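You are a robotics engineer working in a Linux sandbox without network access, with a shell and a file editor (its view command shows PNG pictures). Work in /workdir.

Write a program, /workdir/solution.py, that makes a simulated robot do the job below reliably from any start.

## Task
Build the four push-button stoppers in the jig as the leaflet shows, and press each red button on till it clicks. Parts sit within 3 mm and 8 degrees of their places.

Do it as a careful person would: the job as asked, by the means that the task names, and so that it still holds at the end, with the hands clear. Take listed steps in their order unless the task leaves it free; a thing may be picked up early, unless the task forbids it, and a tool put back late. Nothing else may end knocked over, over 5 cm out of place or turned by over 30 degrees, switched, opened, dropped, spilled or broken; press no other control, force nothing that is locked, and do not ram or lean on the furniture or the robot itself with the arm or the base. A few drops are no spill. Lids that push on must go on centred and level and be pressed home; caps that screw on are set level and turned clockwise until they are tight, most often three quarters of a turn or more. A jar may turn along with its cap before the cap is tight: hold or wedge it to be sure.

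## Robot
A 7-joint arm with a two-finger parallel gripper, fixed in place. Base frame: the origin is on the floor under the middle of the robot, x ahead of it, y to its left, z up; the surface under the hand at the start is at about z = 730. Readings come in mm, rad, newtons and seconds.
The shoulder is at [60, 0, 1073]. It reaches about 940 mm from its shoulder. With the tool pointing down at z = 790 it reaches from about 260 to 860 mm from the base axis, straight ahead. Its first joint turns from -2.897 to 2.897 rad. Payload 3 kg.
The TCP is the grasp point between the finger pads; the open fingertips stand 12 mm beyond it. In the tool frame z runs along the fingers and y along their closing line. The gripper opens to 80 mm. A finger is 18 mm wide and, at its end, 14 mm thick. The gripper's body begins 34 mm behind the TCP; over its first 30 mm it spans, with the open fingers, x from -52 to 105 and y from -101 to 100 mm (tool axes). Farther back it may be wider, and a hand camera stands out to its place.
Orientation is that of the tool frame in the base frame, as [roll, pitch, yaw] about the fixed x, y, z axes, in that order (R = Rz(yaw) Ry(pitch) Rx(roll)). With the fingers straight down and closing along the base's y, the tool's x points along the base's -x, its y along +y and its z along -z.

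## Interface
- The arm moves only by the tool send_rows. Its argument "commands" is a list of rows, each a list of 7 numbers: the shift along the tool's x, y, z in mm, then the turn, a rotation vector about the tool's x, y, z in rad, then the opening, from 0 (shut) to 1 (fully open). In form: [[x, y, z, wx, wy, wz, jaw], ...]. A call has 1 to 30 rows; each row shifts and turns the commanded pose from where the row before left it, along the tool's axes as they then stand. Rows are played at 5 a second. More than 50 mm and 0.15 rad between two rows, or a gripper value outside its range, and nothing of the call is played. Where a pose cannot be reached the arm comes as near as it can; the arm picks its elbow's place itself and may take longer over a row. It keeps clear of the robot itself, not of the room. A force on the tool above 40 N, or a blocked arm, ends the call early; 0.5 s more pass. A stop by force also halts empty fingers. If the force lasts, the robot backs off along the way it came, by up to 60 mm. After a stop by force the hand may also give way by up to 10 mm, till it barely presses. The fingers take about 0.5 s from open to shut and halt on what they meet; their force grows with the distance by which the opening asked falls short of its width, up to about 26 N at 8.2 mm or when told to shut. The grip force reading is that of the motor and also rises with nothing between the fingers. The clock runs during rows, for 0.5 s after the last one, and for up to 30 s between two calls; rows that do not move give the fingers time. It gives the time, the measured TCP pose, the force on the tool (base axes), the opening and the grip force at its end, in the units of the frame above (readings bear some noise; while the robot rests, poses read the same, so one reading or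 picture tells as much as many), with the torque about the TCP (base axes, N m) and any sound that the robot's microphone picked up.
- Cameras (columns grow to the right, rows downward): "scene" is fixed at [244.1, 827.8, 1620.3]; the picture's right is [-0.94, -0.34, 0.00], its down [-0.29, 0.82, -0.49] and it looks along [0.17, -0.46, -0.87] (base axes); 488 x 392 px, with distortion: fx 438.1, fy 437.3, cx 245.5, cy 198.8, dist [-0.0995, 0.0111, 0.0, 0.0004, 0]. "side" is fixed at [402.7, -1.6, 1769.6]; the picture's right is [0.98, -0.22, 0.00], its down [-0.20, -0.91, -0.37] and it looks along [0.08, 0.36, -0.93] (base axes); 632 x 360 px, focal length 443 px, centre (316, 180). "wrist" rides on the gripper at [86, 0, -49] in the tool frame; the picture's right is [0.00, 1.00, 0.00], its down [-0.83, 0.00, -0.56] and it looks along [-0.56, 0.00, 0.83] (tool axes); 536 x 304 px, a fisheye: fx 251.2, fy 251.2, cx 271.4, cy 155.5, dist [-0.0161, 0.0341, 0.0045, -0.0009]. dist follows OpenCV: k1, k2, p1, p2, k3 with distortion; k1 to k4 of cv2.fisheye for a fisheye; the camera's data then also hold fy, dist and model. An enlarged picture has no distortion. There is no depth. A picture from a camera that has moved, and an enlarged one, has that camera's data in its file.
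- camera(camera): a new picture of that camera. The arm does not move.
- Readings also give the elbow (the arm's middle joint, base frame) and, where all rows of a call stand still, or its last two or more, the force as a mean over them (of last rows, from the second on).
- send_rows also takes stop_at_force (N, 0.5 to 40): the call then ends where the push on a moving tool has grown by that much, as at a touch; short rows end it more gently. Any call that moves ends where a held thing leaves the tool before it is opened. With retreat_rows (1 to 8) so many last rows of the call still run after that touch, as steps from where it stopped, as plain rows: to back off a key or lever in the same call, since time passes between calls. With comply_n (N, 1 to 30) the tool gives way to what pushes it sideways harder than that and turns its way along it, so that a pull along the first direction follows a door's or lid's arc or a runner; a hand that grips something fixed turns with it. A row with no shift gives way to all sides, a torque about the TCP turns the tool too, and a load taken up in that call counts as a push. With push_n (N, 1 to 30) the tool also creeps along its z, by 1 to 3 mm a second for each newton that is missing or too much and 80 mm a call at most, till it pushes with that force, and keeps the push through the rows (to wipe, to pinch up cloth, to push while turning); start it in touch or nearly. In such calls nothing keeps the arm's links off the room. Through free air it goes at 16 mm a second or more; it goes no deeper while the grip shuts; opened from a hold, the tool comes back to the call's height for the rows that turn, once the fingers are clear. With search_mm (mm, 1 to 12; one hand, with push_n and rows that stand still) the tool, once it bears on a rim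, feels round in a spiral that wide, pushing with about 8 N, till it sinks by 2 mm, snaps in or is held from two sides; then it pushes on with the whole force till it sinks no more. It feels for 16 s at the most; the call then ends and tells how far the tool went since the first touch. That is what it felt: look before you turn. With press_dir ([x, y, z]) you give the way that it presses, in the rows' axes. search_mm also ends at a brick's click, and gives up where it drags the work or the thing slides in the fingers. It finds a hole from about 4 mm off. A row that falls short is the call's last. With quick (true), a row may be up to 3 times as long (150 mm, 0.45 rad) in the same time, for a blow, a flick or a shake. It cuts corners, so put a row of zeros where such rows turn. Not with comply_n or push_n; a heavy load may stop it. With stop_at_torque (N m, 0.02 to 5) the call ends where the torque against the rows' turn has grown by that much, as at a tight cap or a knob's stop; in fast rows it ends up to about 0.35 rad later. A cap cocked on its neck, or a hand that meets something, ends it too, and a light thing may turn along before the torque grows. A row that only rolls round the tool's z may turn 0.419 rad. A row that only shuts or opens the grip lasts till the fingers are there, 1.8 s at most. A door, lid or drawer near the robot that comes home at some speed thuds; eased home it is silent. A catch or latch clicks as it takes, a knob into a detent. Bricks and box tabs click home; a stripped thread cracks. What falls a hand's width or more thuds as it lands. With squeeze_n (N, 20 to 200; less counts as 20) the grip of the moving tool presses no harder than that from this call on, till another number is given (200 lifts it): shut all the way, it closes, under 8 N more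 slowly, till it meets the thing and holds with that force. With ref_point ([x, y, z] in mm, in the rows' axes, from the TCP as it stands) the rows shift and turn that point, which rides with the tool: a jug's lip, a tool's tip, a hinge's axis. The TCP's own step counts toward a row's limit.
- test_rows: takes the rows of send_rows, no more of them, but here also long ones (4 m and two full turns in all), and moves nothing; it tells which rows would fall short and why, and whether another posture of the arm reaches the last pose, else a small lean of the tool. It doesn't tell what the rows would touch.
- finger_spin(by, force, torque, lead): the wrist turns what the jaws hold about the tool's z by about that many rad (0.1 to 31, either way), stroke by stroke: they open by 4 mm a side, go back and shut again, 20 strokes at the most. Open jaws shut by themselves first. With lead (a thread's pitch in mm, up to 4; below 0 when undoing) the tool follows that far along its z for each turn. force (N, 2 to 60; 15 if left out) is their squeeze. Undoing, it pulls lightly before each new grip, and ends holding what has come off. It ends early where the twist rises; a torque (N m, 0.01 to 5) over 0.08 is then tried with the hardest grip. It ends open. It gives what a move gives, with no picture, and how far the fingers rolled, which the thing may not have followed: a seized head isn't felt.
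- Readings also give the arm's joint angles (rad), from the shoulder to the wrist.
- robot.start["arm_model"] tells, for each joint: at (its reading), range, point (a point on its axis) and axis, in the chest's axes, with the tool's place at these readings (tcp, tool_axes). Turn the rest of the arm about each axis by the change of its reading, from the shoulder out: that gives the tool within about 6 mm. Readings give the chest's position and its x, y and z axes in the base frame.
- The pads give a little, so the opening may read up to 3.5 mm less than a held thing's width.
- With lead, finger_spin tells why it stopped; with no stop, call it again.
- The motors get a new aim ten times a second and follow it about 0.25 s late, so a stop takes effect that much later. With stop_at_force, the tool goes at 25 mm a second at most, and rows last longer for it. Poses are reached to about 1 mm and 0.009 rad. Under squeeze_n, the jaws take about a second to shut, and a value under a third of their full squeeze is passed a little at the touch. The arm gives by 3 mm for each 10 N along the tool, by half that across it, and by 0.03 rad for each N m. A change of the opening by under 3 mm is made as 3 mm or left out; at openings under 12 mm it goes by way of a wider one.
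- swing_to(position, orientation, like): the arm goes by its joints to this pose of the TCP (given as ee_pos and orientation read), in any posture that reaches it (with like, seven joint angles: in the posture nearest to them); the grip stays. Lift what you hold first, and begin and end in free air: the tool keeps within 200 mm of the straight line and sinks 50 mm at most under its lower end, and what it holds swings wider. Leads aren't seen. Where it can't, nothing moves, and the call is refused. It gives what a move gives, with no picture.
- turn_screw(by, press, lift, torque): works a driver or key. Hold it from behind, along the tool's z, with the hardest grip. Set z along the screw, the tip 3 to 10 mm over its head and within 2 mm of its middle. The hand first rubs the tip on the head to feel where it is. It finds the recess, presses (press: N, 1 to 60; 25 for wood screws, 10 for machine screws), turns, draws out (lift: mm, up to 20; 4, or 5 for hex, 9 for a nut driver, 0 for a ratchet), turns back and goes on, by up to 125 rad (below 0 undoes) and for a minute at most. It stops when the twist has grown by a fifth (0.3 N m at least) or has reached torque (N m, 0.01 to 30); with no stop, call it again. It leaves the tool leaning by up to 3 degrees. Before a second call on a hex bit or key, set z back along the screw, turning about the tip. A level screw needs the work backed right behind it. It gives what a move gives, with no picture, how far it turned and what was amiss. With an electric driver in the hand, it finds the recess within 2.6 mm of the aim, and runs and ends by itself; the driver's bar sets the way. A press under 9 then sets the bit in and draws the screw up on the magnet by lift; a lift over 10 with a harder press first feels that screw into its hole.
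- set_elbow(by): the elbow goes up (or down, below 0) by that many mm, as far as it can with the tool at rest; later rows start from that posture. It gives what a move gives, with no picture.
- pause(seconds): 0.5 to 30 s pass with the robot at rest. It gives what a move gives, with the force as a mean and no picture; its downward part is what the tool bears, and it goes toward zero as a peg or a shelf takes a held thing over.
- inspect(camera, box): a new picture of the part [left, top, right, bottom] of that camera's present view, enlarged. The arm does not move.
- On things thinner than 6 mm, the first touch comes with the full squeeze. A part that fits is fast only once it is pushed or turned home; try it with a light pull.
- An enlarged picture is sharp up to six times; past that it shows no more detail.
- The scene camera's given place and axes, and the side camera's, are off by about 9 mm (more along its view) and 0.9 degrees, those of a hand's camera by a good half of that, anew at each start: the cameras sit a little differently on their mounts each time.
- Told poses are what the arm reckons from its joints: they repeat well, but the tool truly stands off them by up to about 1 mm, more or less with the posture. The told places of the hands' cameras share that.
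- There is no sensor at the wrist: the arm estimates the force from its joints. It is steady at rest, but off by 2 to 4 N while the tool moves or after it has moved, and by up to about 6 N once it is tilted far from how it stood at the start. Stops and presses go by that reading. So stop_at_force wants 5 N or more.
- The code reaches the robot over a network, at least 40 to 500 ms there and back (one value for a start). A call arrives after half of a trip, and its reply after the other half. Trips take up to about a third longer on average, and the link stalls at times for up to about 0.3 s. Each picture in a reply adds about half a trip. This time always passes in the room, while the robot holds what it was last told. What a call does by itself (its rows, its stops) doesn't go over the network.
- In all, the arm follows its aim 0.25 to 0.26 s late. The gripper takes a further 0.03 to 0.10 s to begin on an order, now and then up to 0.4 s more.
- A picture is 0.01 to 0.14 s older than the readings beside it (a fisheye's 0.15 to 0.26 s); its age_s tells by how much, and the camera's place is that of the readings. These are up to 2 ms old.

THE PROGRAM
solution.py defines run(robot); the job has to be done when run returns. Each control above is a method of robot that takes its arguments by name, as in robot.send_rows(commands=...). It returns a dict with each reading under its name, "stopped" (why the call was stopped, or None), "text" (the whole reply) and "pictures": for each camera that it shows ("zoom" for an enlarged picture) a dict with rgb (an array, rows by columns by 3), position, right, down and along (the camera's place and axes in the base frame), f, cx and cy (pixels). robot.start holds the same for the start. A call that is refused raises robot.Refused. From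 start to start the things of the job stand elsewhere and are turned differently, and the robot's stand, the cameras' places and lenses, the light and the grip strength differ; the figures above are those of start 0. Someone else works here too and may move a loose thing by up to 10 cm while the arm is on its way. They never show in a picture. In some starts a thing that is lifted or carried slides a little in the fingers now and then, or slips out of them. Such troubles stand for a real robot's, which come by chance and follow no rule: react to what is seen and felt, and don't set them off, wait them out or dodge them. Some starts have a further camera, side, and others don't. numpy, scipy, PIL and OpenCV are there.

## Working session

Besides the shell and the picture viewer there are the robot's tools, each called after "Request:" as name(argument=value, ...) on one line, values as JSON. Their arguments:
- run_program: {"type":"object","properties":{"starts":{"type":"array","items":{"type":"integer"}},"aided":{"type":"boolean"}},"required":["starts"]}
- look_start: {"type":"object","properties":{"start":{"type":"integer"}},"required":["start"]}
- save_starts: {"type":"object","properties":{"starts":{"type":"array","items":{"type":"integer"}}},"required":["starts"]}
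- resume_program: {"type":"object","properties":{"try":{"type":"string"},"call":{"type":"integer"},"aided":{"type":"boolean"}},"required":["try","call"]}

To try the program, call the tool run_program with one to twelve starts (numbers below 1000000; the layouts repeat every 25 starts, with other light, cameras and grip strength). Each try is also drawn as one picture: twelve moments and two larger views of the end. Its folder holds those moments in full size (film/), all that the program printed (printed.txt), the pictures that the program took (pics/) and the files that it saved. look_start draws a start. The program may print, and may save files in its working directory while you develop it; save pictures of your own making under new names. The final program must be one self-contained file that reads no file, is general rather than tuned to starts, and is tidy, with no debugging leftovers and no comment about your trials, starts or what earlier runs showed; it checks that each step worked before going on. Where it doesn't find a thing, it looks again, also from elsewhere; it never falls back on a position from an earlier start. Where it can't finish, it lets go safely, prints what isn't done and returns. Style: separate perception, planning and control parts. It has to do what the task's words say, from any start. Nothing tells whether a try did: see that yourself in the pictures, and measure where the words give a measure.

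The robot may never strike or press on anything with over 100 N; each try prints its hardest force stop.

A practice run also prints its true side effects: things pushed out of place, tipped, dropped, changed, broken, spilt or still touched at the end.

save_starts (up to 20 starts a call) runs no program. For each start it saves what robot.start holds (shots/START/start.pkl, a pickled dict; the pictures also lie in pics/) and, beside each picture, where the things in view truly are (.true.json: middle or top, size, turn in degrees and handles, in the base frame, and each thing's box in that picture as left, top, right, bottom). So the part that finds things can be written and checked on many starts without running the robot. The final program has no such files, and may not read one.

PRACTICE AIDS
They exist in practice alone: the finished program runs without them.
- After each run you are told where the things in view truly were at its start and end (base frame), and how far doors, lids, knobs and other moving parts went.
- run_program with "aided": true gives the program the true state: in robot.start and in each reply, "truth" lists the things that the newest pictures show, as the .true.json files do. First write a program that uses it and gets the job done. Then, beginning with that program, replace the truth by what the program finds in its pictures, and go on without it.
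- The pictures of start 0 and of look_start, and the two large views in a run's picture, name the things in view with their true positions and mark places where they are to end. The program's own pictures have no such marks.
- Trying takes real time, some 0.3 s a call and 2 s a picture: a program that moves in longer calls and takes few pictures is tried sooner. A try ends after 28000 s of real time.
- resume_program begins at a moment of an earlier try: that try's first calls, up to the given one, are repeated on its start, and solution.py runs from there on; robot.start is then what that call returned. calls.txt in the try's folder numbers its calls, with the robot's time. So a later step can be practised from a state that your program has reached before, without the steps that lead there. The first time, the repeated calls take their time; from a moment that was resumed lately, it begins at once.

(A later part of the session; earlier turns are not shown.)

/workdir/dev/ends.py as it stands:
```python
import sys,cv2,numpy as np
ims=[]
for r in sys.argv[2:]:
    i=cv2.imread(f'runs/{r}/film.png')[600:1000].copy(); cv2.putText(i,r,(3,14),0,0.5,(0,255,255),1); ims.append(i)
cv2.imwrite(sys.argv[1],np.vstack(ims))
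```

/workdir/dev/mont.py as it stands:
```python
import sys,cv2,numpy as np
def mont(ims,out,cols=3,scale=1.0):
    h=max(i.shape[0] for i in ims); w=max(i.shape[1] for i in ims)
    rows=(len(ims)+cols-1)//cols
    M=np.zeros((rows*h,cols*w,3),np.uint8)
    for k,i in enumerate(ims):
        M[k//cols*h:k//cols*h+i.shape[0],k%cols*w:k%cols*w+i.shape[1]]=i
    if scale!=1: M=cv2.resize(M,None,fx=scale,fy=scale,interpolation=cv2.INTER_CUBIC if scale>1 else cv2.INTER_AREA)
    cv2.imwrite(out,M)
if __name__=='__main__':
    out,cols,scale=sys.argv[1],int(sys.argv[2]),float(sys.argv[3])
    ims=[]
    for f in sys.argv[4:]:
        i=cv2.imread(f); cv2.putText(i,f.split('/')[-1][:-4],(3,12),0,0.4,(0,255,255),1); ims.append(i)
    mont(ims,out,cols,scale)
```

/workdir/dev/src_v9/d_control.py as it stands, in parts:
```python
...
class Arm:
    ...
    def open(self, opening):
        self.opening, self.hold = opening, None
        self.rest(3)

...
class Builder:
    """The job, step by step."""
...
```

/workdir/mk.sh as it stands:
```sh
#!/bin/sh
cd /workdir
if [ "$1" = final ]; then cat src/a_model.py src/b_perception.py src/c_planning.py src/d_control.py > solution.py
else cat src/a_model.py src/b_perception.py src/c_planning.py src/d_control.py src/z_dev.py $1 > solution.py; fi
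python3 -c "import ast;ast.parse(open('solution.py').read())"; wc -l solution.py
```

Request:
run_program(starts=[200,230,309,411,502])

```text
start 200: the program ran to its end; ended at 836 s after 481 calls; force stops 0; side effects: none; picture: runs/037_start200/film.png
truly, at the start (base frame, mm): valve stem middle [357.0, 590.0, 758.0], turned -42.0 degrees; valve seal middle [430.0, 669.0, 734.0], turned -120.0 degrees; cream stopper body middle [813.0, 129.0, 749.0], turned -165.0 degrees; button spring middle [258.0, 310.0, 737.0], turned -58.0 degrees; valve stem middle [296.0, 657.0, 758.0], turned 26.0 degrees; valve seal middle [460.0, 531.0, 734.0], turned -71.0 degrees; black stopper body middle [721.0, 66.0, 749.0], turned 72.0 degrees; button spring middle [664.0, 178.0, 737.0], turned -172.0 degrees; valve stem middle [444.0, 290.0, 758.0], turned 174.0 degrees; valve seal middle [198.0, 479.0, 734.0], turned 156.0 degrees; black stopper body middle [632.0, 339.0, 749.0], turned 25.0 degrees; button spring middle [351.0, 342.0, 737.0], turned -41.0 degrees; valve stem middle [282.0, 424.0, 758.0], turned 54.0 degrees; valve seal middle [139.0, 543.0, 734.0], turned -73.0 degrees; cream stopper body middle [546.0, 62.0, 749.0], turned 38.0 degrees; button spring middle [464.0, 105.0, 737.0], turned 72.0 degrees
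truly, at the end (base frame, mm): valve stem middle [508.0, 337.0, 768.0], turned -46.0 degrees; valve seal middle [562.0, 285.0, 749.0], turned -123.0 degrees; cream stopper body middle [562.0, 285.0, 772.0], turned -96.0 degrees; valve stem middle [562.0, 285.0, 768.0], turned 26.0 degrees; valve seal middle [402.0, 444.0, 749.0], turned -63.0 degrees; black stopper body middle [508.0, 337.0, 772.0], turned 127.0 degrees; valve stem middle [456.0, 391.0, 768.0], turned 179.0 degrees; valve seal middle [456.0, 391.0, 749.0], turned 153.0 degrees; black stopper body middle [456.0, 391.0, 772.0], turned 24.0 degrees; valve stem middle [402.0, 444.0, 768.0], turned 52.0 degrees; valve seal middle [508.0, 337.0, 749.0], turned -76.0 degrees; cream stopper body middle [402.0, 444.0, 772.0], turned 41.0 degrees; button spring middle [561.0, 285.0, 782.0], turned 67.0 degrees; push button middle [402.0, 444.0, 798.0], turned 141.0 degrees; push button middle [508.0, 337.0, 798.0], turned 115.0 degrees; push button middle [456.0, 391.0, 798.0], turned 6.0 degrees
All four stoppers are built and their buttons clicked.

start 230: the program ran to its end; ended at 768 s after 504 calls; force stops 0; side effects: none; picture: runs/037_start230/film.png
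truly, at the start (base frame, mm): valve stem middle [422.0, 291.0, 758.0], turned -7.0 degrees; valve seal middle [409.0, 211.0, 734.0], turned -23.0 degrees; cream stopper body middle [693.0, -23.0, 749.0], turned -58.0 degrees; button spring middle [547.0, 239.0, 737.0], turned 159.0 degrees; valve stem middle [194.0, 523.0, 758.0], turned -29.0 degrees; valve seal middle [283.0, 346.0, 734.0], turned -86.0 degrees; black stopper body middle [594.0, 63.0, 749.0], turned 87.0 degrees; button spring middle [411.0, 444.0, 737.0], turned -160.0 degrees; valve stem middle [324.0, 492.0, 758.0], turned -88.0 degrees; valve seal middle [614.0, 487.0, 734.0], turned 110.0 degrees; black stopper body middle [768.0, 183.0, 749.0], turned 161.0 degrees; button spring middle [522.0, 172.0, 737.0], turned 114.0 degrees; valve stem middle [365.0, 379.0, 758.0], turned 0.0 degrees; valve seal middle [330.0, 305.0, 734.0], turned -114.0 degrees; cream stopper body middle [842.0, 228.0, 749.0], turned 175.0 degrees; button spring middle [830.0, 39.0, 737.0], turned 158.0 degrees
truly, at the end (base frame, mm): valve stem middle [509.0, 409.0, 768.0], turned -4.0 degrees; valve seal middle [561.0, 354.0, 749.0], turned -24.0 degrees; cream stopper body middle [508.0, 408.0, 772.0], turned -56.0 degrees; button spring middle [561.0, 355.0, 782.0], turned 164.0 degrees; valve stem middle [668.0, 249.0, 768.0], turned -25.0 degrees; valve seal middle [668.0, 249.0, 749.0], turned -82.0 degrees; black stopper body middle [614.0, 302.0, 772.0], turned 91.0 degrees; button spring middle [508.0, 409.0, 782.0], turned -122.0 degrees; valve stem middle [615.0, 302.0, 768.0], turned -91.0 degrees; valve seal middle [508.0, 409.0, 749.0], turned 109.0 degrees; black stopper body middle [562.0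, 355.0, 772.0], turned 156.0 degrees; button spring middle [615.0, 303.0, 782.0], turned 113.0 degrees; valve stem middle [562.0, 355.0, 768.0], turned -1.0 degrees; valve seal middle [614.0, 302.0, 749.0], turned -112.0 degrees; cream stopper body middle [668.0, 248.0, 772.0], turned 169.0 degrees; button spring middle [668.0, 249.0, 782.0], turned -146.0 degrees
All four stoppers are built and their buttons clicked.

start 309: the program ran to its end; ended at 815 s after 485 calls; force stops 0; side effects: none; picture: runs/037_start309/film.png
truly, at the start (base frame, mm): valve stem middle [194.0, 509.0, 758.0], turned -4.0 degrees; valve seal middle [260.0, 224.0, 734.0], turned 60.0 degrees; cream stopper body middle [839.0, 43.0, 749.0], turned -43.0 degrees; button spring middle [218.0, 257.0, 737.0], turned -20.0 degrees; valve stem middle [543.0, 373.0, 758.0], turned -36.0 degrees; valve seal middle [275.0, 529.0, 734.0], turned -133.0 degrees; black stopper body middle [601.0, 8.0, 749.0], turned -83.0 degrees; button spring middle [318.0, 313.0, 737.0], turned -46.0 degrees; valve stem middle [115.0, 419.0, 758.0], turned -78.0 degrees; valve seal middle [445.0, 523.0, 734.0], turned -7.0 degrees; black stopper body middle [726.0, 40.0, 749.0], turned -86.0 degrees; button spring middle [413.0, 431.0, 737.0], turned 105.0 degrees; valve stem middle [362.0, 520.0, 758.0], turned -59.0 degrees; valve seal middle [277.0, 393.0, 734.0], turned -96.0 degrees; cream stopper body middle [618.0, -104.0, 749.0], turned 8.0 degrees; button spring middle [433.0, 91.0, 737.0], turned -134.0 degrees
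truly, at the end (base frame, mm): valve seal middle [491.0, 284.0, 749.0], turned 81.0 degrees; cream stopper body middle [597.0, 178.0, 772.0], turned 15.0 degrees; button spring middle [597.0, 178.0, 782.0], turned -17.0 degrees; valve stem middle [438.0, 338.0, 768.0], turned -34.0 degrees; valve seal middle [596.0, 178.0, 749.0], turned -130.0 degrees; black stopper body middle [491.0, 284.0, 772.0], turned -83.0 degrees; button spring middle [491.0, 285.0, 782.0], turned -46.0 degrees; valve stem middle [597.0, 178.0, 768.0], turned -80.0 degrees; valve seal middle [543.0, 231.0, 749.0], turned -11.0 degrees; black stopper body middle [543.0, 232.0, 772.0], turned -88.0 degrees; button spring middle [438.0, 337.0, 782.0], turned -175.0 degrees; valve stem middle [491.0, 285.0, 768.0], turned -60.0 degrees; valve seal middle [438.0, 338.0, 749.0], turned -100.0 degrees; cream stopper body middle [438.0, 338.0, 772.0], turned 9.0 degrees; push button middle [543.0, 231.0, 798.0], turned -168.0 degrees; push button middle [438.0, 338.0, 798.0], turned 38.0 degrees
All four stoppers are built and their buttons clicked.

start 411: the program ran to its end; ended at 755 s after 504 calls; force stops 0; side effects: none; picture: runs/037_start411/film.png
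truly, at the start (base frame, mm): valve stem middle [290.0, 412.0, 758.0], turned 51.0 degrees; valve seal middle [392.0, 316.0, 734.0], turned 39.0 degrees; cream stopper body middle [426.0, 397.0, 749.0], turned -177.0 degrees; button spring middle [345.0, 557.0, 737.0], turned -157.0 degrees; valve stem middle [542.0, 486.0, 758.0], turned -19.0 degrees; valve seal middle [237.0, 465.0, 734.0], turned -126.0 degrees; black stopper body middle [701.0, 220.0, 749.0], turned -88.0 degrees; button spring middle [167.0, 466.0, 737.0], turned 87.0 degrees; valve stem middle [290.0, 658.0, 758.0], turned -177.0 degrees; valve seal middle [172.0, 551.0, 734.0], turned -108.0 degrees; black stopper body middle [563.0, 211.0, 749.0], turned -15.0 degrees; button spring middle [378.0, 266.0, 737.0], turned -3.0 degrees; valve stem middle [293.0, 331.0, 758.0], turned 47.0 degrees; valve seal middle [311.0, 520.0, 734.0], turned -37.0 degrees; cream stopper body middle [778.0, 141.0, 749.0], turned 174.0 degrees; button spring middle [398.0, 581.0, 737.0], turned -62.0 degrees
truly, at the end (base frame, mm): valve stem middle [491.0, 426.0, 768.0], turned 50.0 degrees; valve seal middle [491.0, 427.0, 749.0], turned 65.0 degrees; cream stopper body middle [438.0, 479.0, 772.0], turned -175.0 degrees; valve stem middle [437.0, 480.0, 768.0], turned -13.0 degrees; valve seal middle [543.0, 374.0, 749.0], turned -125.0 degrees; black stopper body middle [543.0, 374.0, 772.0], turned -88.0 degrees; button spring middle [597.0, 320.0, 782.0], turned 89.0 degrees; valve stem middle [597.0, 321.0, 768.0], turned -179.0 degrees; valve seal middle [597.0, 321.0, 749.0], turned -104.0 degrees; black stopper body middle [491.0, 426.0, 772.0], turned -19.0 degrees; valve stem middle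 [543.0, 374.0, 768.0], turned 53.0 degrees; valve seal middle [438.0, 480.0, 749.0], turned -41.0 degrees; cream stopper body middle [597.0, 321.0, 772.0], turned -138.0 degrees; push button middle [491.0, 426.0, 798.0], turned 19.0 degrees; push button middle [543.0, 374.0, 798.0], turned -122.0 degrees; push button middle [437.0, 480.0, 798.0], turned -141.0 degrees
All four stoppers are built and their buttons clicked.

start 502: the program ran to its end; ended at 805 s after 526 calls; force stops 0; side effects: none; picture: runs/037_start502/film.png
truly, at the start (base frame, mm): valve stem middle [311.0, 598.0, 758.0], turned 56.0 degrees; valve seal middle [302.0, 293.0, 734.0], turned -135.0 degrees; cream stopper body middle [679.0, 275.0, 749.0], turned -128.0 degrees; button spring middle [377.0, 587.0, 737.0], turned -92.0 degrees; valve stem middle [184.0, 466.0, 758.0], turned -135.0 degrees; valve seal middle [232.0, 351.0, 734.0], turned -95.0 degrees; black stopper body middle [460.0, 131.0, 749.0], turned -30.0 degrees; button spring middle [489.0, 222.0, 737.0], turned -130.0 degrees; valve stem middle [128.0, 446.0, 758.0], turned -69.0 degrees; valve seal middle [509.0, 449.0, 734.0], turned 101.0 degrees; black stopper body middle [378.0, 347.0, 749.0], turned 133.0 degrees; button spring middle [615.0, 356.0, 737.0], turned -123.0 degrees; valve stem middle [169.0, 590.0, 758.0], turned 106.0 degrees; valve seal middle [301.0, 399.0, 734.0], turned -27.0 degrees; cream stopper body middle [594.0, -23.0, 749.0], turned 43.0 degrees; button spring middle [636.0, 178.0, 737.0], turned 147.0 degrees
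truly, at the end (base frame, mm): valve stem middle [401.0, 444.0, 768.0], turned 61.0 degrees; valve seal middle [508.0, 338.0, 749.0], turned -136.0 degrees; cream stopper body middle [401.0, 444.0, 772.0], turned -142.0 degrees; button spring middle [401.0, 444.0, 782.0], turned -93.0 degrees; valve stem middle [455.0, 391.0, 768.0], turned -142.0 degrees; valve seal middle [562.0, 285.0, 749.0], turned -99.0 degrees; black stopper body middle [509.0, 338.0, 772.0], turned -28.0 degrees; button spring middle [509.0, 338.0, 782.0], turned -126.0 degrees; valve stem middle [508.0, 338.0, 768.0], turned -70.0 degrees; valve seal middle [401.0, 444.0, 749.0], turned 127.0 degrees; black stopper body middle [456.0, 392.0, 772.0], turned 135.0 degrees; button spring middle [455.0, 391.0, 782.0], turned 83.0 degrees; valve stem middle [562.0, 285.0, 768.0], turned 107.0 degrees; valve seal middle [455.0, 392.0, 749.0], turned -27.0 degrees; cream stopper body middle [561.0, 285.0, 772.0], turned 45.0 degrees; button spring middle [562.0, 284.0, 782.0], turned 137.0 degrees
All four stoppers are built and their buttons clicked.
```

```bash
cd /workdir; R="037_start200 037_start230 037_start309 037_start411 037_start502"; python3 dev/ends.py /tmp/ends.png $R; python3 dev/camz.py $R; cat dev/camz.py
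```

```text
037_start200 prep 16 pics 64 061:890 072:853 084:881 087:891 097:852 109:881 111:891 121:852 129:881 131:891 142:852 149:881 152:866 162:874 170:881 172:867 182:875 194:881 196:866 205:876 214:881 216:855 224:857 232:884 235:884 238:866 250:875 258:882 260:882 272:891 283:881 285:883 297:892 308:881 310:883 322:892 330:882 332:882 341:890 351:881 353:866 363:875 373:881 376:869 384:876 394:882 397:867 408:875 419:882 421:868 429:875 439:882 446:870 456:878 466:880 468:871 476:878 485:881 488:871 499:879 510:881 517:871 525:878 533:882
037_start230 prep 16 pics 68 059:891 070:852 080:881 083:892 093:853 104:882 106:892 120:852 132:881 134:890 146:853 157:881 159:867 170:875 182:881 184:867 193:874 204:882 206:865 215:876 226:882 228:866 237:875 245:882 247:883 256:892 267:882 269:884 278:891 288:882 290:884 299:891 310:881 312:894 322:895 329:899 332:899 335:884 346:892 357:882 359:867 367:877 378:882 380:867 391:876 402:881 404:867 414:876 425:881 427:868 438:876 446:881 448:871 456:879 468:882 470:870 481:879 491:882 493:869 501:879 511:881 513:858 522:860 529:845 532:889 535:870 543:879 554:881
037_start309 prep 16 pics 64 072:891 086:852 097:882 100:890 110:853 122:881 124:891 135:853 146:882 149:892 160:853 171:882 173:866 182:876 193:882 195:866 204:876 215:882 217:866 229:875 239:882 242:868 252:876 261:882 264:884 276:891 284:882 286:884 295:892 304:882 306:884 315:891 322:883 324:883 333:893 343:882 346:870 354:877 365:883 367:866 375:876 386:882 388:867 399:876 407:882 409:868 420:876 431:882 433:871 441:879 451:882 453:870 461:879 471:881 473:869 481:879 493:882 495:882 502:882 509:888 517:889 519:870 527:880 537:882
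037_start411 prep 16 pics 67 058:890 061:891 071:852 081:851 090:852 100:881 102:890 112:852 124:881 126:891 136:853 145:881 147:891 161:852 172:881 174:866 183:875 194:881 196:867 205:875 216:882 218:867 227:874 235:882 237:867 246:876 257:881 259:884 269:890 280:881 282:884 291:892 298:881 300:883 311:891 322:881 324:883 336:890 345:880 347:867 356:876 366:881 368:868 377:876 387:881 389:867 398:875 408:881 411:867 420:875 430:881 432:872 440:880 452:881 454:870 463:879 475:882 477:869 485:879 496:882 507:902 517:901 530:887 533:888 535:871 544:879 555:881
037_start502 prep 16 pics 73 058:891 070:852 081:881 084:891 095:1028K 099:908 103:908 106:891 119:852 127:881 129:892 139:853 147:881 149:890 162:852 173:880 175:867 184:874 195:881 197:867 206:875 214:882 216:866 226:874 237:880 239:867 251:875 262:882 264:882 273:891 283:881 285:882 295:891 306:881 308:882 310:882 322:890 332:880 334:884 343:891 353:882 356:867 367:876 378:881 384:868 395:876 402:881 404:867 413:876 424:881 426:867 434:876 445:882 447:871 452:1028K 455:887 463:887 470:871 482:879 490:881 492:871 507:1028K 510:888 513:888 515:870 524:878 535:882 537:872 547:879 558:881 560:871 568:879 577:881
"""Classify a clean run's pictures; print the story in brief. s=sight h=hold c=confirm K=seek ?=other"""
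import sys,json,glob,os,numpy as np
def story(r):
    out=[]
    for f in sorted(glob.glob(f'runs/{r}/pics/*zoom.json'),key=lambda f:int(os.path.basename(f).split('_')[0])):
        j=json.load(open(f)); out.append((os.path.basename(f).split('_')[0],np.array(j['position']),j['f']))
    k=max(i for i,(n,p,f) in enumerate(out[:30]) if p[2]>1090)
    return out[k+1:],k+1
if __name__=='__main__':
  for r in sys.argv[1:]:
    out,k=story(r)
    print(r,'prep',k,'pics',len(out),' '.join(f"{n}:{p[2]:.0f}"+('K' if 1020<p[2]<1035 else '') for n,p,f in out))
```

View /tmp/ends.png

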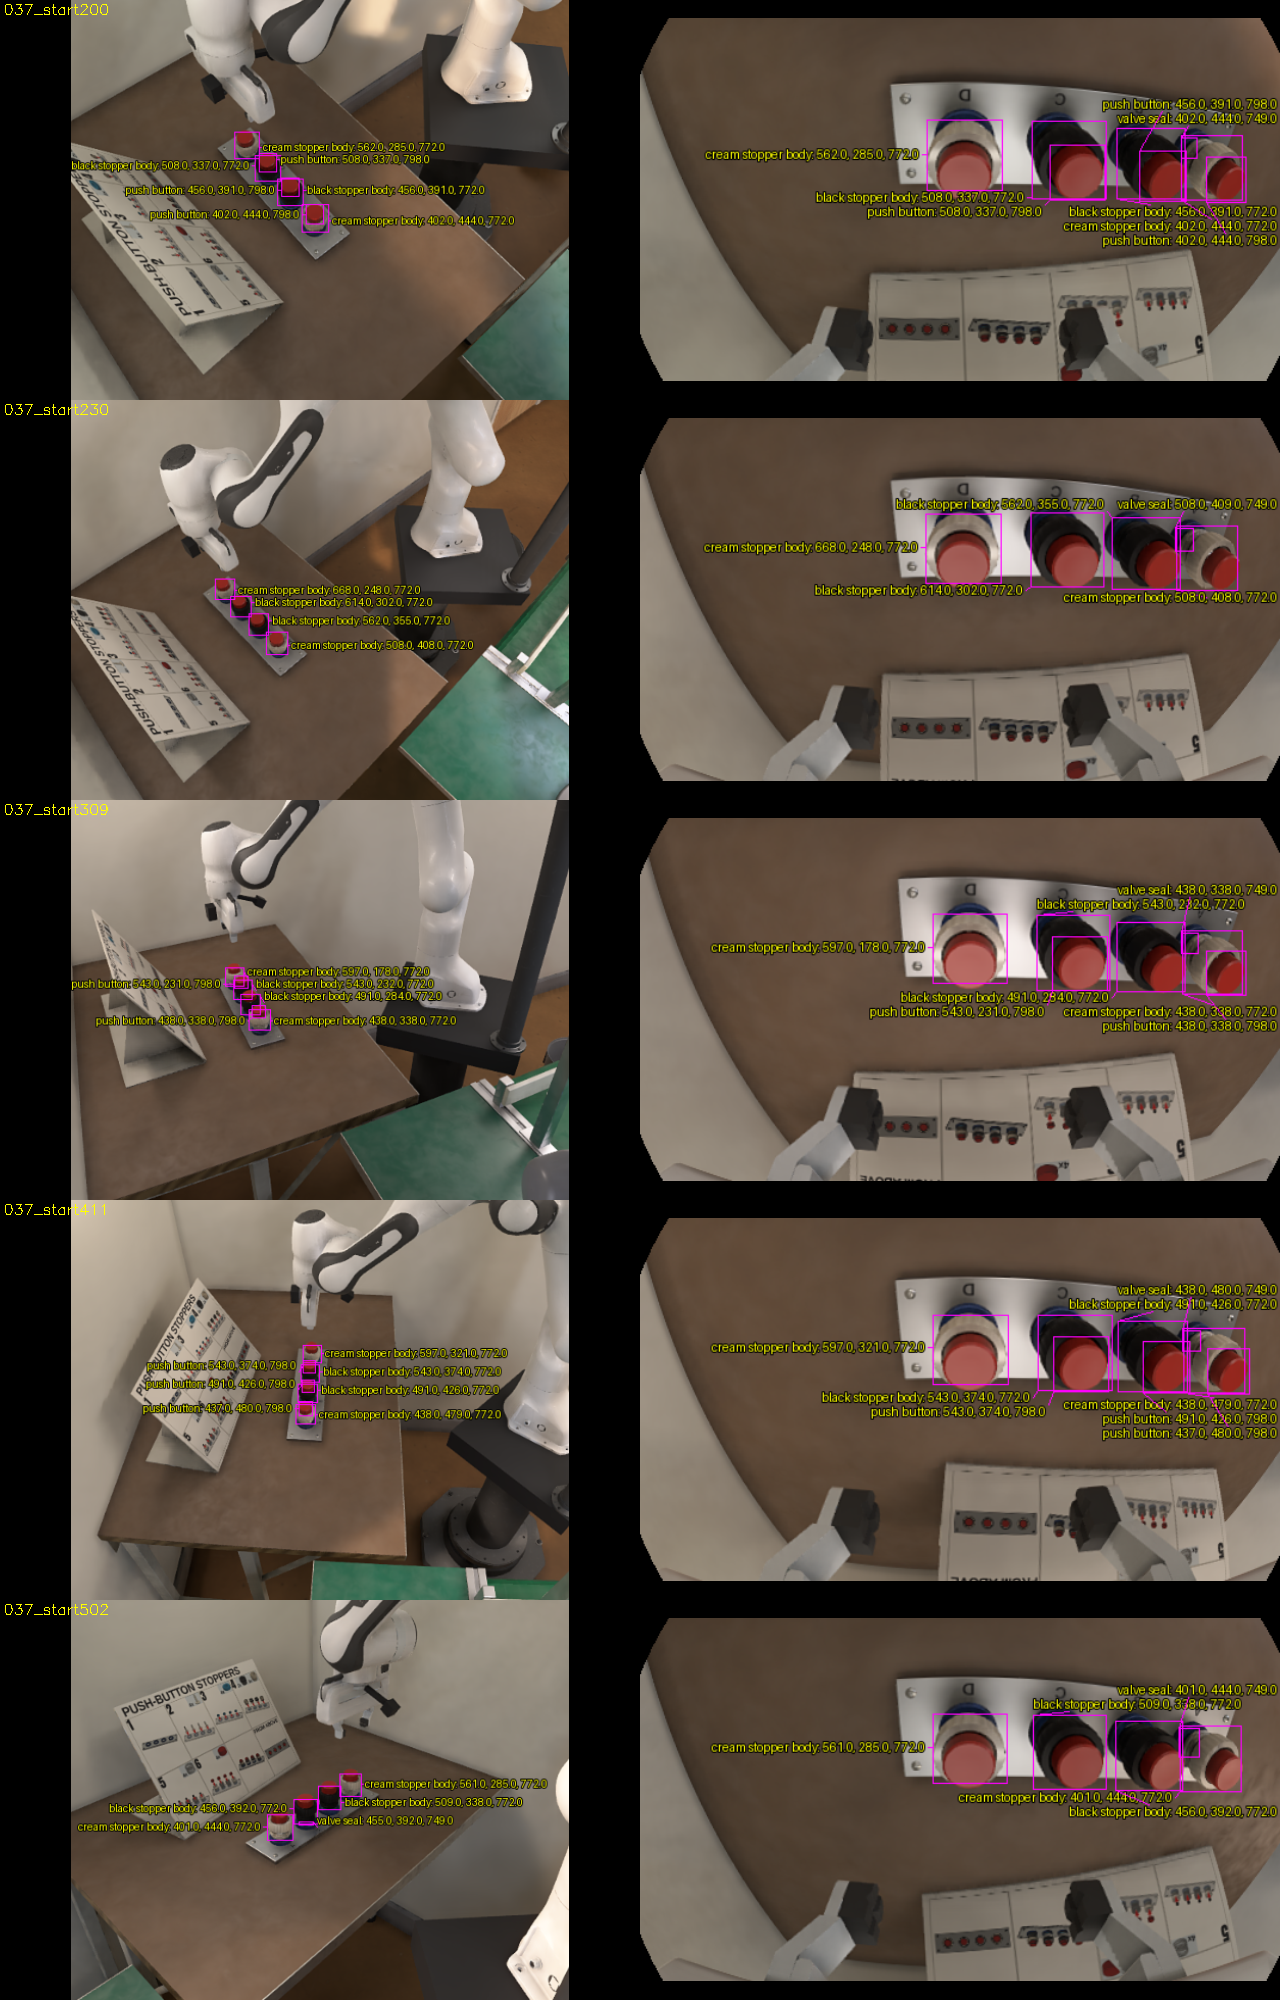

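```bash
cd /workdir; head -c 600 runs/037_start411/calls.txt; echo; sed -n 44,78p runs/037_start411/calls.txt | cut -c1-170; ls runs/037_start411; ls runs/037_start411/pics | sed -n 30,50p | tr '\n' ' '
```

```text
1 0.1 s camera
2 3.6 s send_rows
3 3.6 s camera
4 5.4 s send_rows
5 6.2 s send_rows
6 6.2 s inspect
7 9.3 s send_rows
8 10.0 s send_rows
9 10.1 s inspect
10 12.9 s send_rows
11 13.7 s send_rows
12 13.8 s inspect
13 16.6 s send_rows
14 17.4 s send_rows
15 17.5 s inspect
16 20.3 s send_rows
17 21.1 s send_rows
18 21.2 s inspect
19 22.6 s send_rows
20 23.4 s send_rows
21 23.4 s inspect
22 26.6 s send_rows
23 27.4 s send_rows
24 27.4 s camera
25 28.7 s send_rows
26 29.5 s send_rows
27 29.5 s camera
28 31.2 s send_rows
29 31.2 s inspect
30 34.3 s inspect
31 35.8 s send_rows
32 36.9 s swing_to
33 38
44 51.7 s inspect
45 55.1 s send_rows
46 55.2 s inspect
47 57.2 s inspect
48 61.2 s send_rows
49 61.3 s inspect
50 63.0 s send_rows
51 63.0 s inspect
52 64.4 s send_rows
53 68.2 s send_rows
54 69.1 s send_rows
55 71.1 s send_rows
56 72.7 s send_rows
57 76.1 s send_rows
58 78.9 s send_rows
59 79.0 s inspect
60 80.2 s send_rows
61 81.1 s send_rows
62 82.1 s send_rows
63 83.1 s send_rows
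64 84.6 s send_rows
65 85.8 s send_rows
66 86.8 s send_rows
67 86.8 s inspect
68 88.0 s send_rows
69 89.0 s send_rows
70 90.0 s send_rows
71 91.0 s send_rows
72 92.5 s send_rows
73 93.7 s send_rows
74 94.7 s send_rows
75 94.7 s inspect
76 95.9 s send_rows
77 97.7 s send_rows
78 98.9 s send_rows
calls.txt
film
film.png
pics
printed.txt
solution.py
034_zoom.png 043_zoom.json 043_zoom.png 044_zoom.json 044_zoom.png 047_zoom.json 047_zoom.png 048_zoom.json 048_zoom.png 050_zoom.json 050_zoom.png 051_zoom.json 051_zoom.png 054_zoom.json 054_zoom.png 055_zoom.json 055_zoom.png 058_zoom.json 058_zoom.png 061_zoom.json 061_zoom.png 
```

```bash
cd /workdir; cat > dev/exp17.py <<'EOF'

_prep = Builder.prepare
def _prep2(self):
    _prep(self); self.steps = self.steps[:1]
Builder.prepare = _prep2
EOF
./mk.sh dev/exp17.py; python3 dev/mont.py /tmp/m.png 4 1 runs/037_start411/pics/{071,081,090,100}_zoom.png
```

```text
2003 solution.py
```

Request:
run_program(starts=[411], aided=true)

```text
start 411: the program ran to its end; ended at 182 s after 128 calls; force stops 0; side effects: none; picture: runs/038_start411/film.png
truly, at the start (base frame, mm): valve stem middle [290.0, 412.0, 758.0], turned 51.0 degrees; valve seal middle [392.0, 316.0, 734.0], turned 39.0 degrees; cream stopper body middle [426.0, 397.0, 749.0], turned -177.0 degrees; button spring middle [345.0, 557.0, 737.0], turned -157.0 degrees; valve stem middle [542.0, 486.0, 758.0], turned -19.0 degrees; valve seal middle [237.0, 465.0, 734.0], turned -126.0 degrees; black stopper body middle [701.0, 220.0, 749.0], turned -88.0 degrees; button spring middle [167.0, 466.0, 737.0], turned 87.0 degrees; valve stem middle [290.0, 658.0, 758.0], turned -177.0 degrees; valve seal middle [172.0, 551.0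, 734.0], turned -108.0 degrees; black stopper body middle [563.0, 211.0, 749.0], turned -15.0 degrees; button spring middle [378.0, 266.0, 737.0], turned -3.0 degrees; valve stem middle [293.0, 331.0, 758.0], turned 47.0 degrees; valve seal middle [311.0, 520.0, 734.0], turned -37.0 degrees; cream stopper body middle [778.0, 141.0, 749.0], turned 174.0 degrees; button spring middle [398.0, 581.0, 737.0], turned -62.0 degrees
truly, at the end (base frame, mm): valve stem middle [490.0, 427.0, 768.0], turned 50.0 degrees; valve seal middle [392.0, 316.0, 734.0], turned 39.0 degrees; cream stopper body middle [426.0, 397.0, 749.0], turned -177.0 degrees; button spring middle [345.0, 557.0, 737.0], turned -157.0 degrees; valve stem middle [437.0, 479.0, 768.0], turned -14.0 degrees; valve seal middle [237.0, 465.0, 734.0], turned -126.0 degrees; black stopper body middle [701.0, 220.0, 749.0], turned -88.0 degrees; button spring middle [167.0, 466.0, 737.0], turned 87.0 degrees; valve stem middle [596.0, 320.0, 768.0], turned -177.0 degrees; valve seal middle [172.0, 551.0, 734.0], turned -108.0 degrees; black stopper body middle [563.0, 211.0, 749.0], turned -15.0 degrees; button spring middle [378.0, 266.0, 737.0], turned -3.0 degrees; valve stem middle [543.0, 373.0, 768.0], turned 53.0 degrees; valve seal middle [311.0, 520.0, 734.0], turned -37.0 degrees; cream stopper body middle [778.0, 141.0, 749.0], turned 174.0 degrees; button spring middle [398.0, 581.0, 737.0], turned -62.0 degrees
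All four stoppers are built and their buttons clicked.
```

```bash
cd /workdir; ./mk.sh final; . dev/show.sh; show 038_start411 47 95 190
```

```text
1912 solution.py
#47 inspect
fit <stem [543.2, 485.4, 730.3] ax s0.83> moved [0.39, 0.52, 0.0]  TRUE[-1.2, 0.6, -0.3]
#48 t60.4 n2  [543.1, 485.6, 842.7] F [2.7, -0.3, -2.5] w 29.9 0.0
#49 t64.2 n16 {'stop_at_force': 9} [543.2, 485.6, 770.3] F [1.0, -0.7, 0.4] w 29.9 0.0
#50 t65.2 n2  [543.2, 485.7, 768.4] F [0.4, -0.7, -0.1] w 29.9 0.0
#51 t67.2 n6 {'squeeze_n': 200} [543.2, 485.7, 768.3] F [0.4, -0.7, -0.2] w 10.4 28.1
#52 t68.8 n5  [543.4, 484.4, 842.2] F [-0.1, 1.3, -1.9] w 10.4 28.0
< take True
> insert [A]
#53 t71.8 n12  [438.3, 479.8, 850.4] F [3.6, 0.6, -1.6] w 10.4 28.5
#54 t74.6 n11 {'stop_at_force': 9} [438.7, 479.4, 803.4] F [1.4, -2.1, -0.2] w 10.4 27.7
> check_hold []
#55 inspect
held <stem [438.5, 479.5, 765.4] ax s0.71> moved [-0.18, 0.41, -0.15] TRUE[-1.6, -0.6, -0.4]
< check_hold True
#56 t75.9 n2  [439.5, 478.7, 789.7] F [1.2, -1.9, -0.1] w 10.4 27.7
#57 t76.8 n2  [439.5, 480.3, 790.7] F [0.8, -2.3, -0.1] w 10.4 28.2
#58 t77.8 n2  [438.6, 479.2, 790.5] F [0.4, -2.1, -0.3] w 10.4 27.9
#59 t78.8 n2  [438.5, 479.2, 789.2] F [0.1, -2.4, -0.2] w 10.4 28.3
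> slide_in [A]
#60 t80.4 n5 {'stop_at_force': 7} [439.1, 479.0, 779.7] F [-0.1, -1.8, 0.4] w 10.4 28.1
< slide_in True
#61 t81.7 n3  [439.0, 478.9, 779.7] F [-0.1, -1.8, 0.4] w 23.8 0.0
#62 t82.9 n3  [439.8, 479.6, 832.2] F [0.9, -2.9, -0.6] w 23.8 0.2
< insert True
> confirm [A, stem]
#63 t84.5 n3  [439.8, 479.6, 832.2] F [1.0, -3.0, -0.6] w 69.5 0.0
#64 t85.5 n2  [439.2, 478.9, 832.0] F [1.4, -2.8, -1.1] w 69.5 0.1
#65 inspect
fit <stem [438.0, 479.4, 740.3] ax s0.73> moved [-0.82, -0.05, 0.0]  TRUE[-1.0, -0.4, -0.3]
fit <stem [438.0, 479.3, 740.3] ax s0.59> moved [-0.86, -0.07, 0.0] tip TRUE[-1.0, -0.3, -0.3]
< confirm True
< attempt True
> add [B, stem]
> attempt [B, stem]
> fetch [stem, B]
> take [<G <stem [290.8, 411.8, 730.3] ax s0.89> <P [290.8, 411.8, 768.3] y46 l0> o30 r27.6>]
#66 t87.4 n5  [290.5, 411.1, 842.0] F [2.6, -0.4, -0.6] w 29.5 0.0
#67 inspect
fit <stem [291.9, 412.8, 730.3] ax s0.85> moved [1.06, 0.95, 0.0]  TRUE[-1.9, -0.8, -0.3]
#68 t89.2 n2  [292.0, 413.1, 842.0] F [1.8, -0.4, 0.2] w 29.5 0.0
#69 t93.0 n16 {'stop_at_force': 9} [292.1, 413.3, 770.6] F [-1.1, -0.6, -1.4] w 29.5 0.1
#70 t94.0 n2  [291.7, 412.8, 768.1] F [-1.0, -0.9, -2.1] w 29.5 0.0
#71 t96.0 n6 {'squeeze_n': 200} [291.7, 412.8, 768.1] F [-0.9, -0.8, -2.0] w 10.4 27.9
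#72 t97.5 n5  [291.8, 412.5, 842.0] F [-0.2, 0.3, -1.8] w 10.4 28.1
< take True
> insert [B]
#73 t100.4 n11  [491.8, 425.5, 849.7] F [1.2, 0.4, 0.6] w 10.4 28.2
#74 t103.2 n11 {'stop_at_force': 9} [490.8, 426.7, 803.3] F [0.1, 0.2, -1.6] w 10.4 27.4
> check_hold []
#75 inspect
held <stem [490.3, 427.0, 765.3] ax s0.69> moved [0.08, 0.67, 0.12] TRUE[-1.4, -0.1, -0.3]
< check_hold True
#76 t104.5 n2  [491.9, 425.6, 789.8] F [-1.0, 0.2, -1.8] w 10.4 27.6
#77 t105.4 n2  [491.8, 425.6, 789.7] F [-1.0, 0.2, -1.8] w 10.4 27.9
#78 t106.4 n2  [491.9, 425.8, 790.7] F [-1.0, -0.1, -2.3] w 10.4 27.9
#79 t107.4 n2  [491.9, 425.8, 790.6] F [-1.0, 0.0, -2.3] w 10.4 28.1
> slide_in [B]
#80 t109.2 n6 {'stop_at_force': 7} [492.0, 425.5, 779.0] F [-0.3, 0.9, -2.4] w 10.4 28.2
< slide_in True
#81 t110.5 n3  [492.0, 425.5, 779.0] F [-0.4, 0.8, -2.2] w 23.8 0.0
#82 t111.7 n3  [491.7, 425.0, 832.1] F [0.4, -1.8, -1.3] w 23.8 0.1
< insert True
> confirm [B, stem]
#83 t113.3 n3  [491.8, 425.0, 832.1] F [0.3, -1.7, -1.3] w 70.2 0.0
#84 t114.3 n2  [491.5, 426.4, 832.0] F [0.3, -1.6, -1.1] w 70.2 0.1
#85 inspect
fit <stem [491.1, 426.5, 740.3] ax s0.76> moved [-0.38, 0.48, 0.0]  TRUE[-1.1, 0.5, -0.3]
fit <stem [491.1, 426.5, 740.3] ax s0.62> moved [-0.44, 0.44, 0.0] tip TRUE[-1.1, 0.5, -0.3]
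< confirm True
< attempt True
> add [C, stem]
> attempt [C, stem]
> fetch [stem, C]
> take [<G <stem [294.2, 331.3, 730.3] ax s0.79> <P [294.2, 331.3, 768.3] y40 l0> o30 r30.0>]
#86 t116.6 n7  [293.7, 330.8, 841.3] F [1.1, 0.8, -0.7] w 30.2 0.1
#87 inspect
fit <stem [294.4, 331.4, 730.3] ax s0.84> moved [0.22, 0.02, 0.0]  TRUE[-1.4, -0.4, -0.3]
#88 t118.6 n2  [294.6, 331.7, 842.4] F [1.3, 0.7, -1.2] w 30.2 0.1
#89 t122.3 n16 {'stop_at_force': 9} [293.4, 331.0, 769.9] F [0.7, 0.8, 0.1] w 30.2 0.0
#90 t123.3 n2  [294.8, 330.9, 768.7] F [0.1, 1.1, -0.5] w 30.2 0.1
#91 t125.3 n6 {'squeeze_n': 200} [294.8, 330.8, 768.8] F [0.2, 1.0, -0.3] w 10.4 28.0
#92 t126.9 n5  [294.4, 331.7, 841.8] F [1.1, 0.1, -1.0] w 10.4 27.7
< take True
> insert [C]
#93 t130.1 n13  [544.8, 373.4, 849.8] F [-0.4, 1.0, -1.6] w 10.4 27.8
#94 t132.9 n11 {'stop_at_force': 9} [544.9, 372.0, 804.7] F [0.8, 1.4, 0.1] w 10.4 27.9
> check_hold []
#95 inspect
```

View /tmp/m.png

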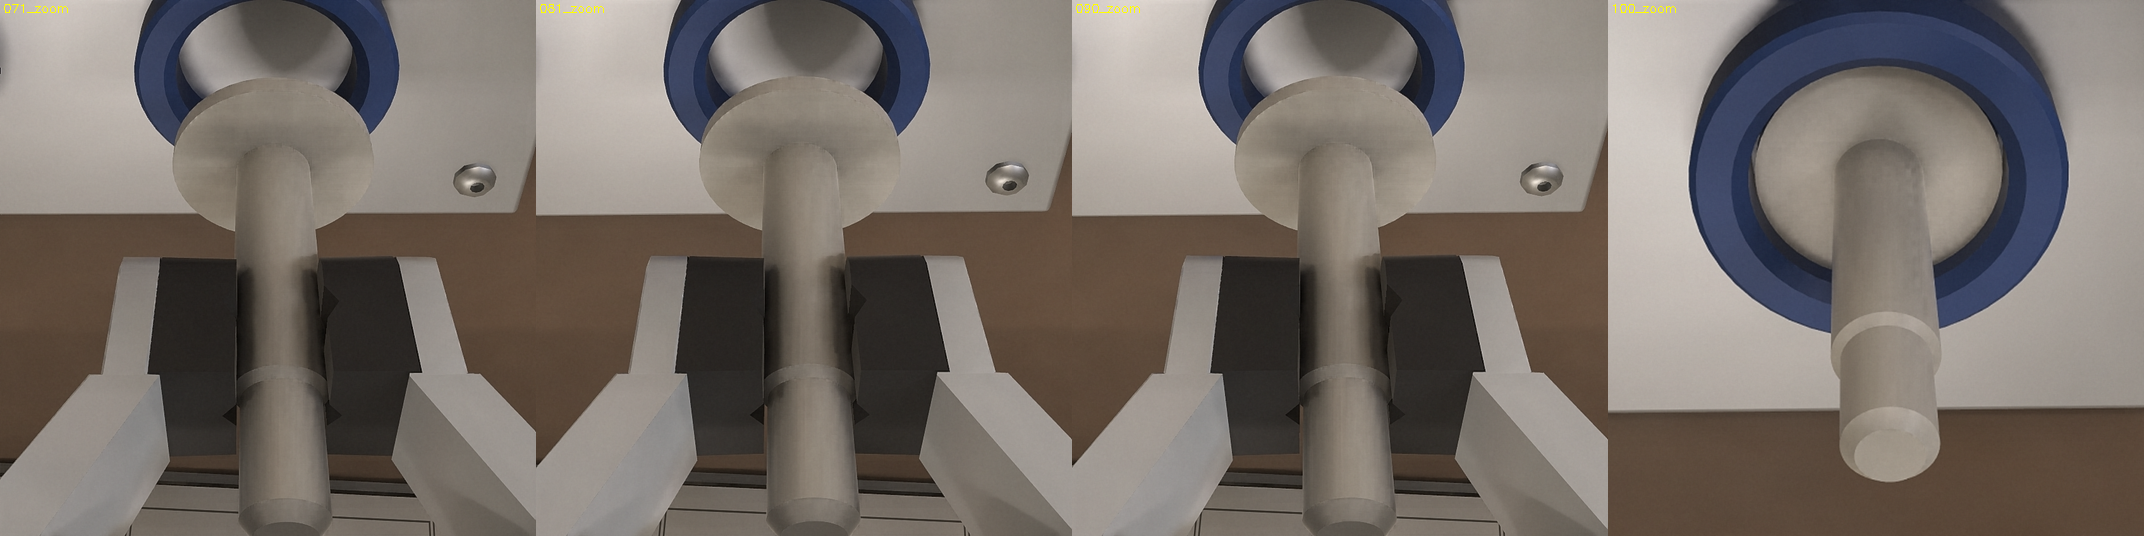

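```bash
cd /workdir; cat dev/clean.py | head -30; for n in 058 061 071 081 090 100; do python3 -c "
import json;j=json.load(open('runs/037_start411/pics/${n}_zoom.json'));print($n if 0 else '$n',j['position'],j['along'])" 2>/dev/null || python3 -c "
import json;j=json.load(open('runs/037_start411/pics/${n}_zoom.json'));print('$n',j['position'],j['along'])"; done; sed -n 76,90p runs/037_start411/calls.txt | tr '\n' ';'
```

```text
exec(open('/workdir/dev/ld.py').read())
import os
def cpics(run):
    return {int(os.path.basename(f).split('_')[0]):f for f in glob.glob(f'/workdir/runs/{run}/pics/*zoom.png')}
def csetup(run):
    c=f'/tmp/setup_{run}.pkl'
    if os.path.exists(c):
        corr,o,fa,t,cd=pickle.load(open(c,'rb')); return corr,Scene(Jig(o,fa),Table(**t),Card(*cd))
    P=cpics(run); ns=sorted(P)
    W=sorted(glob.glob(f'/workdir/runs/{run}/pics/*wrist.png'))
    jig=find_jig(View(wpic(W[2])),730.)
    corr,jig,m=calibrate([View(wpic(P[n])) for n in ns[:6]],jig)
    table=find_table(View(wpic(W[-1]),corr),jig)
    card=find_card([View(wpic(P[ns[6]]),corr)],jig)
    pickle.dump((corr,jig.origin,jig.facing,vars(table),(card.foot,card.facing)),open(c,'wb'))
    return corr,Scene(jig,table,card)
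def cview(run,n,corr): return View(wpic(cpics(run)[n]),corr)
058 [477.2, 430.4, 890.5] [0.4331, 0.3634, -0.8248]
061 [532.4, 396.1, 890.9] [0.3933, 0.4044, -0.8257]
071 [378.1, 419.0, 852.1] [0.4006, 0.3979, -0.8253]
081 [378.1, 419.8, 851.4] [0.4039, 0.3947, -0.8253]
090 [377.7, 419.4, 851.5] [0.4037, 0.3946, -0.8254]
100 [377.7, 420.1, 880.7] [0.4017, 0.3942, -0.8266]
76 95.9 s send_rows;77 97.7 s send_rows;78 98.9 s send_rows;79 100.3 s send_rows;80 101.4 s send_rows;81 103.0 s send_rows;82 104.0 s send_rows;83 104.1 s inspect;84 105.9 s send_rows;85 106.0 s inspect;86 107.7 s send_rows;87 111.5 s send_rows;88 112.6 s send_rows;89 114.6 s send_rows;90 116.2 s send_rows;
```

```bash
cd /workdir; cmp solution.py runs/037_start200/solution.py && echo identical
```

```text
identical
```

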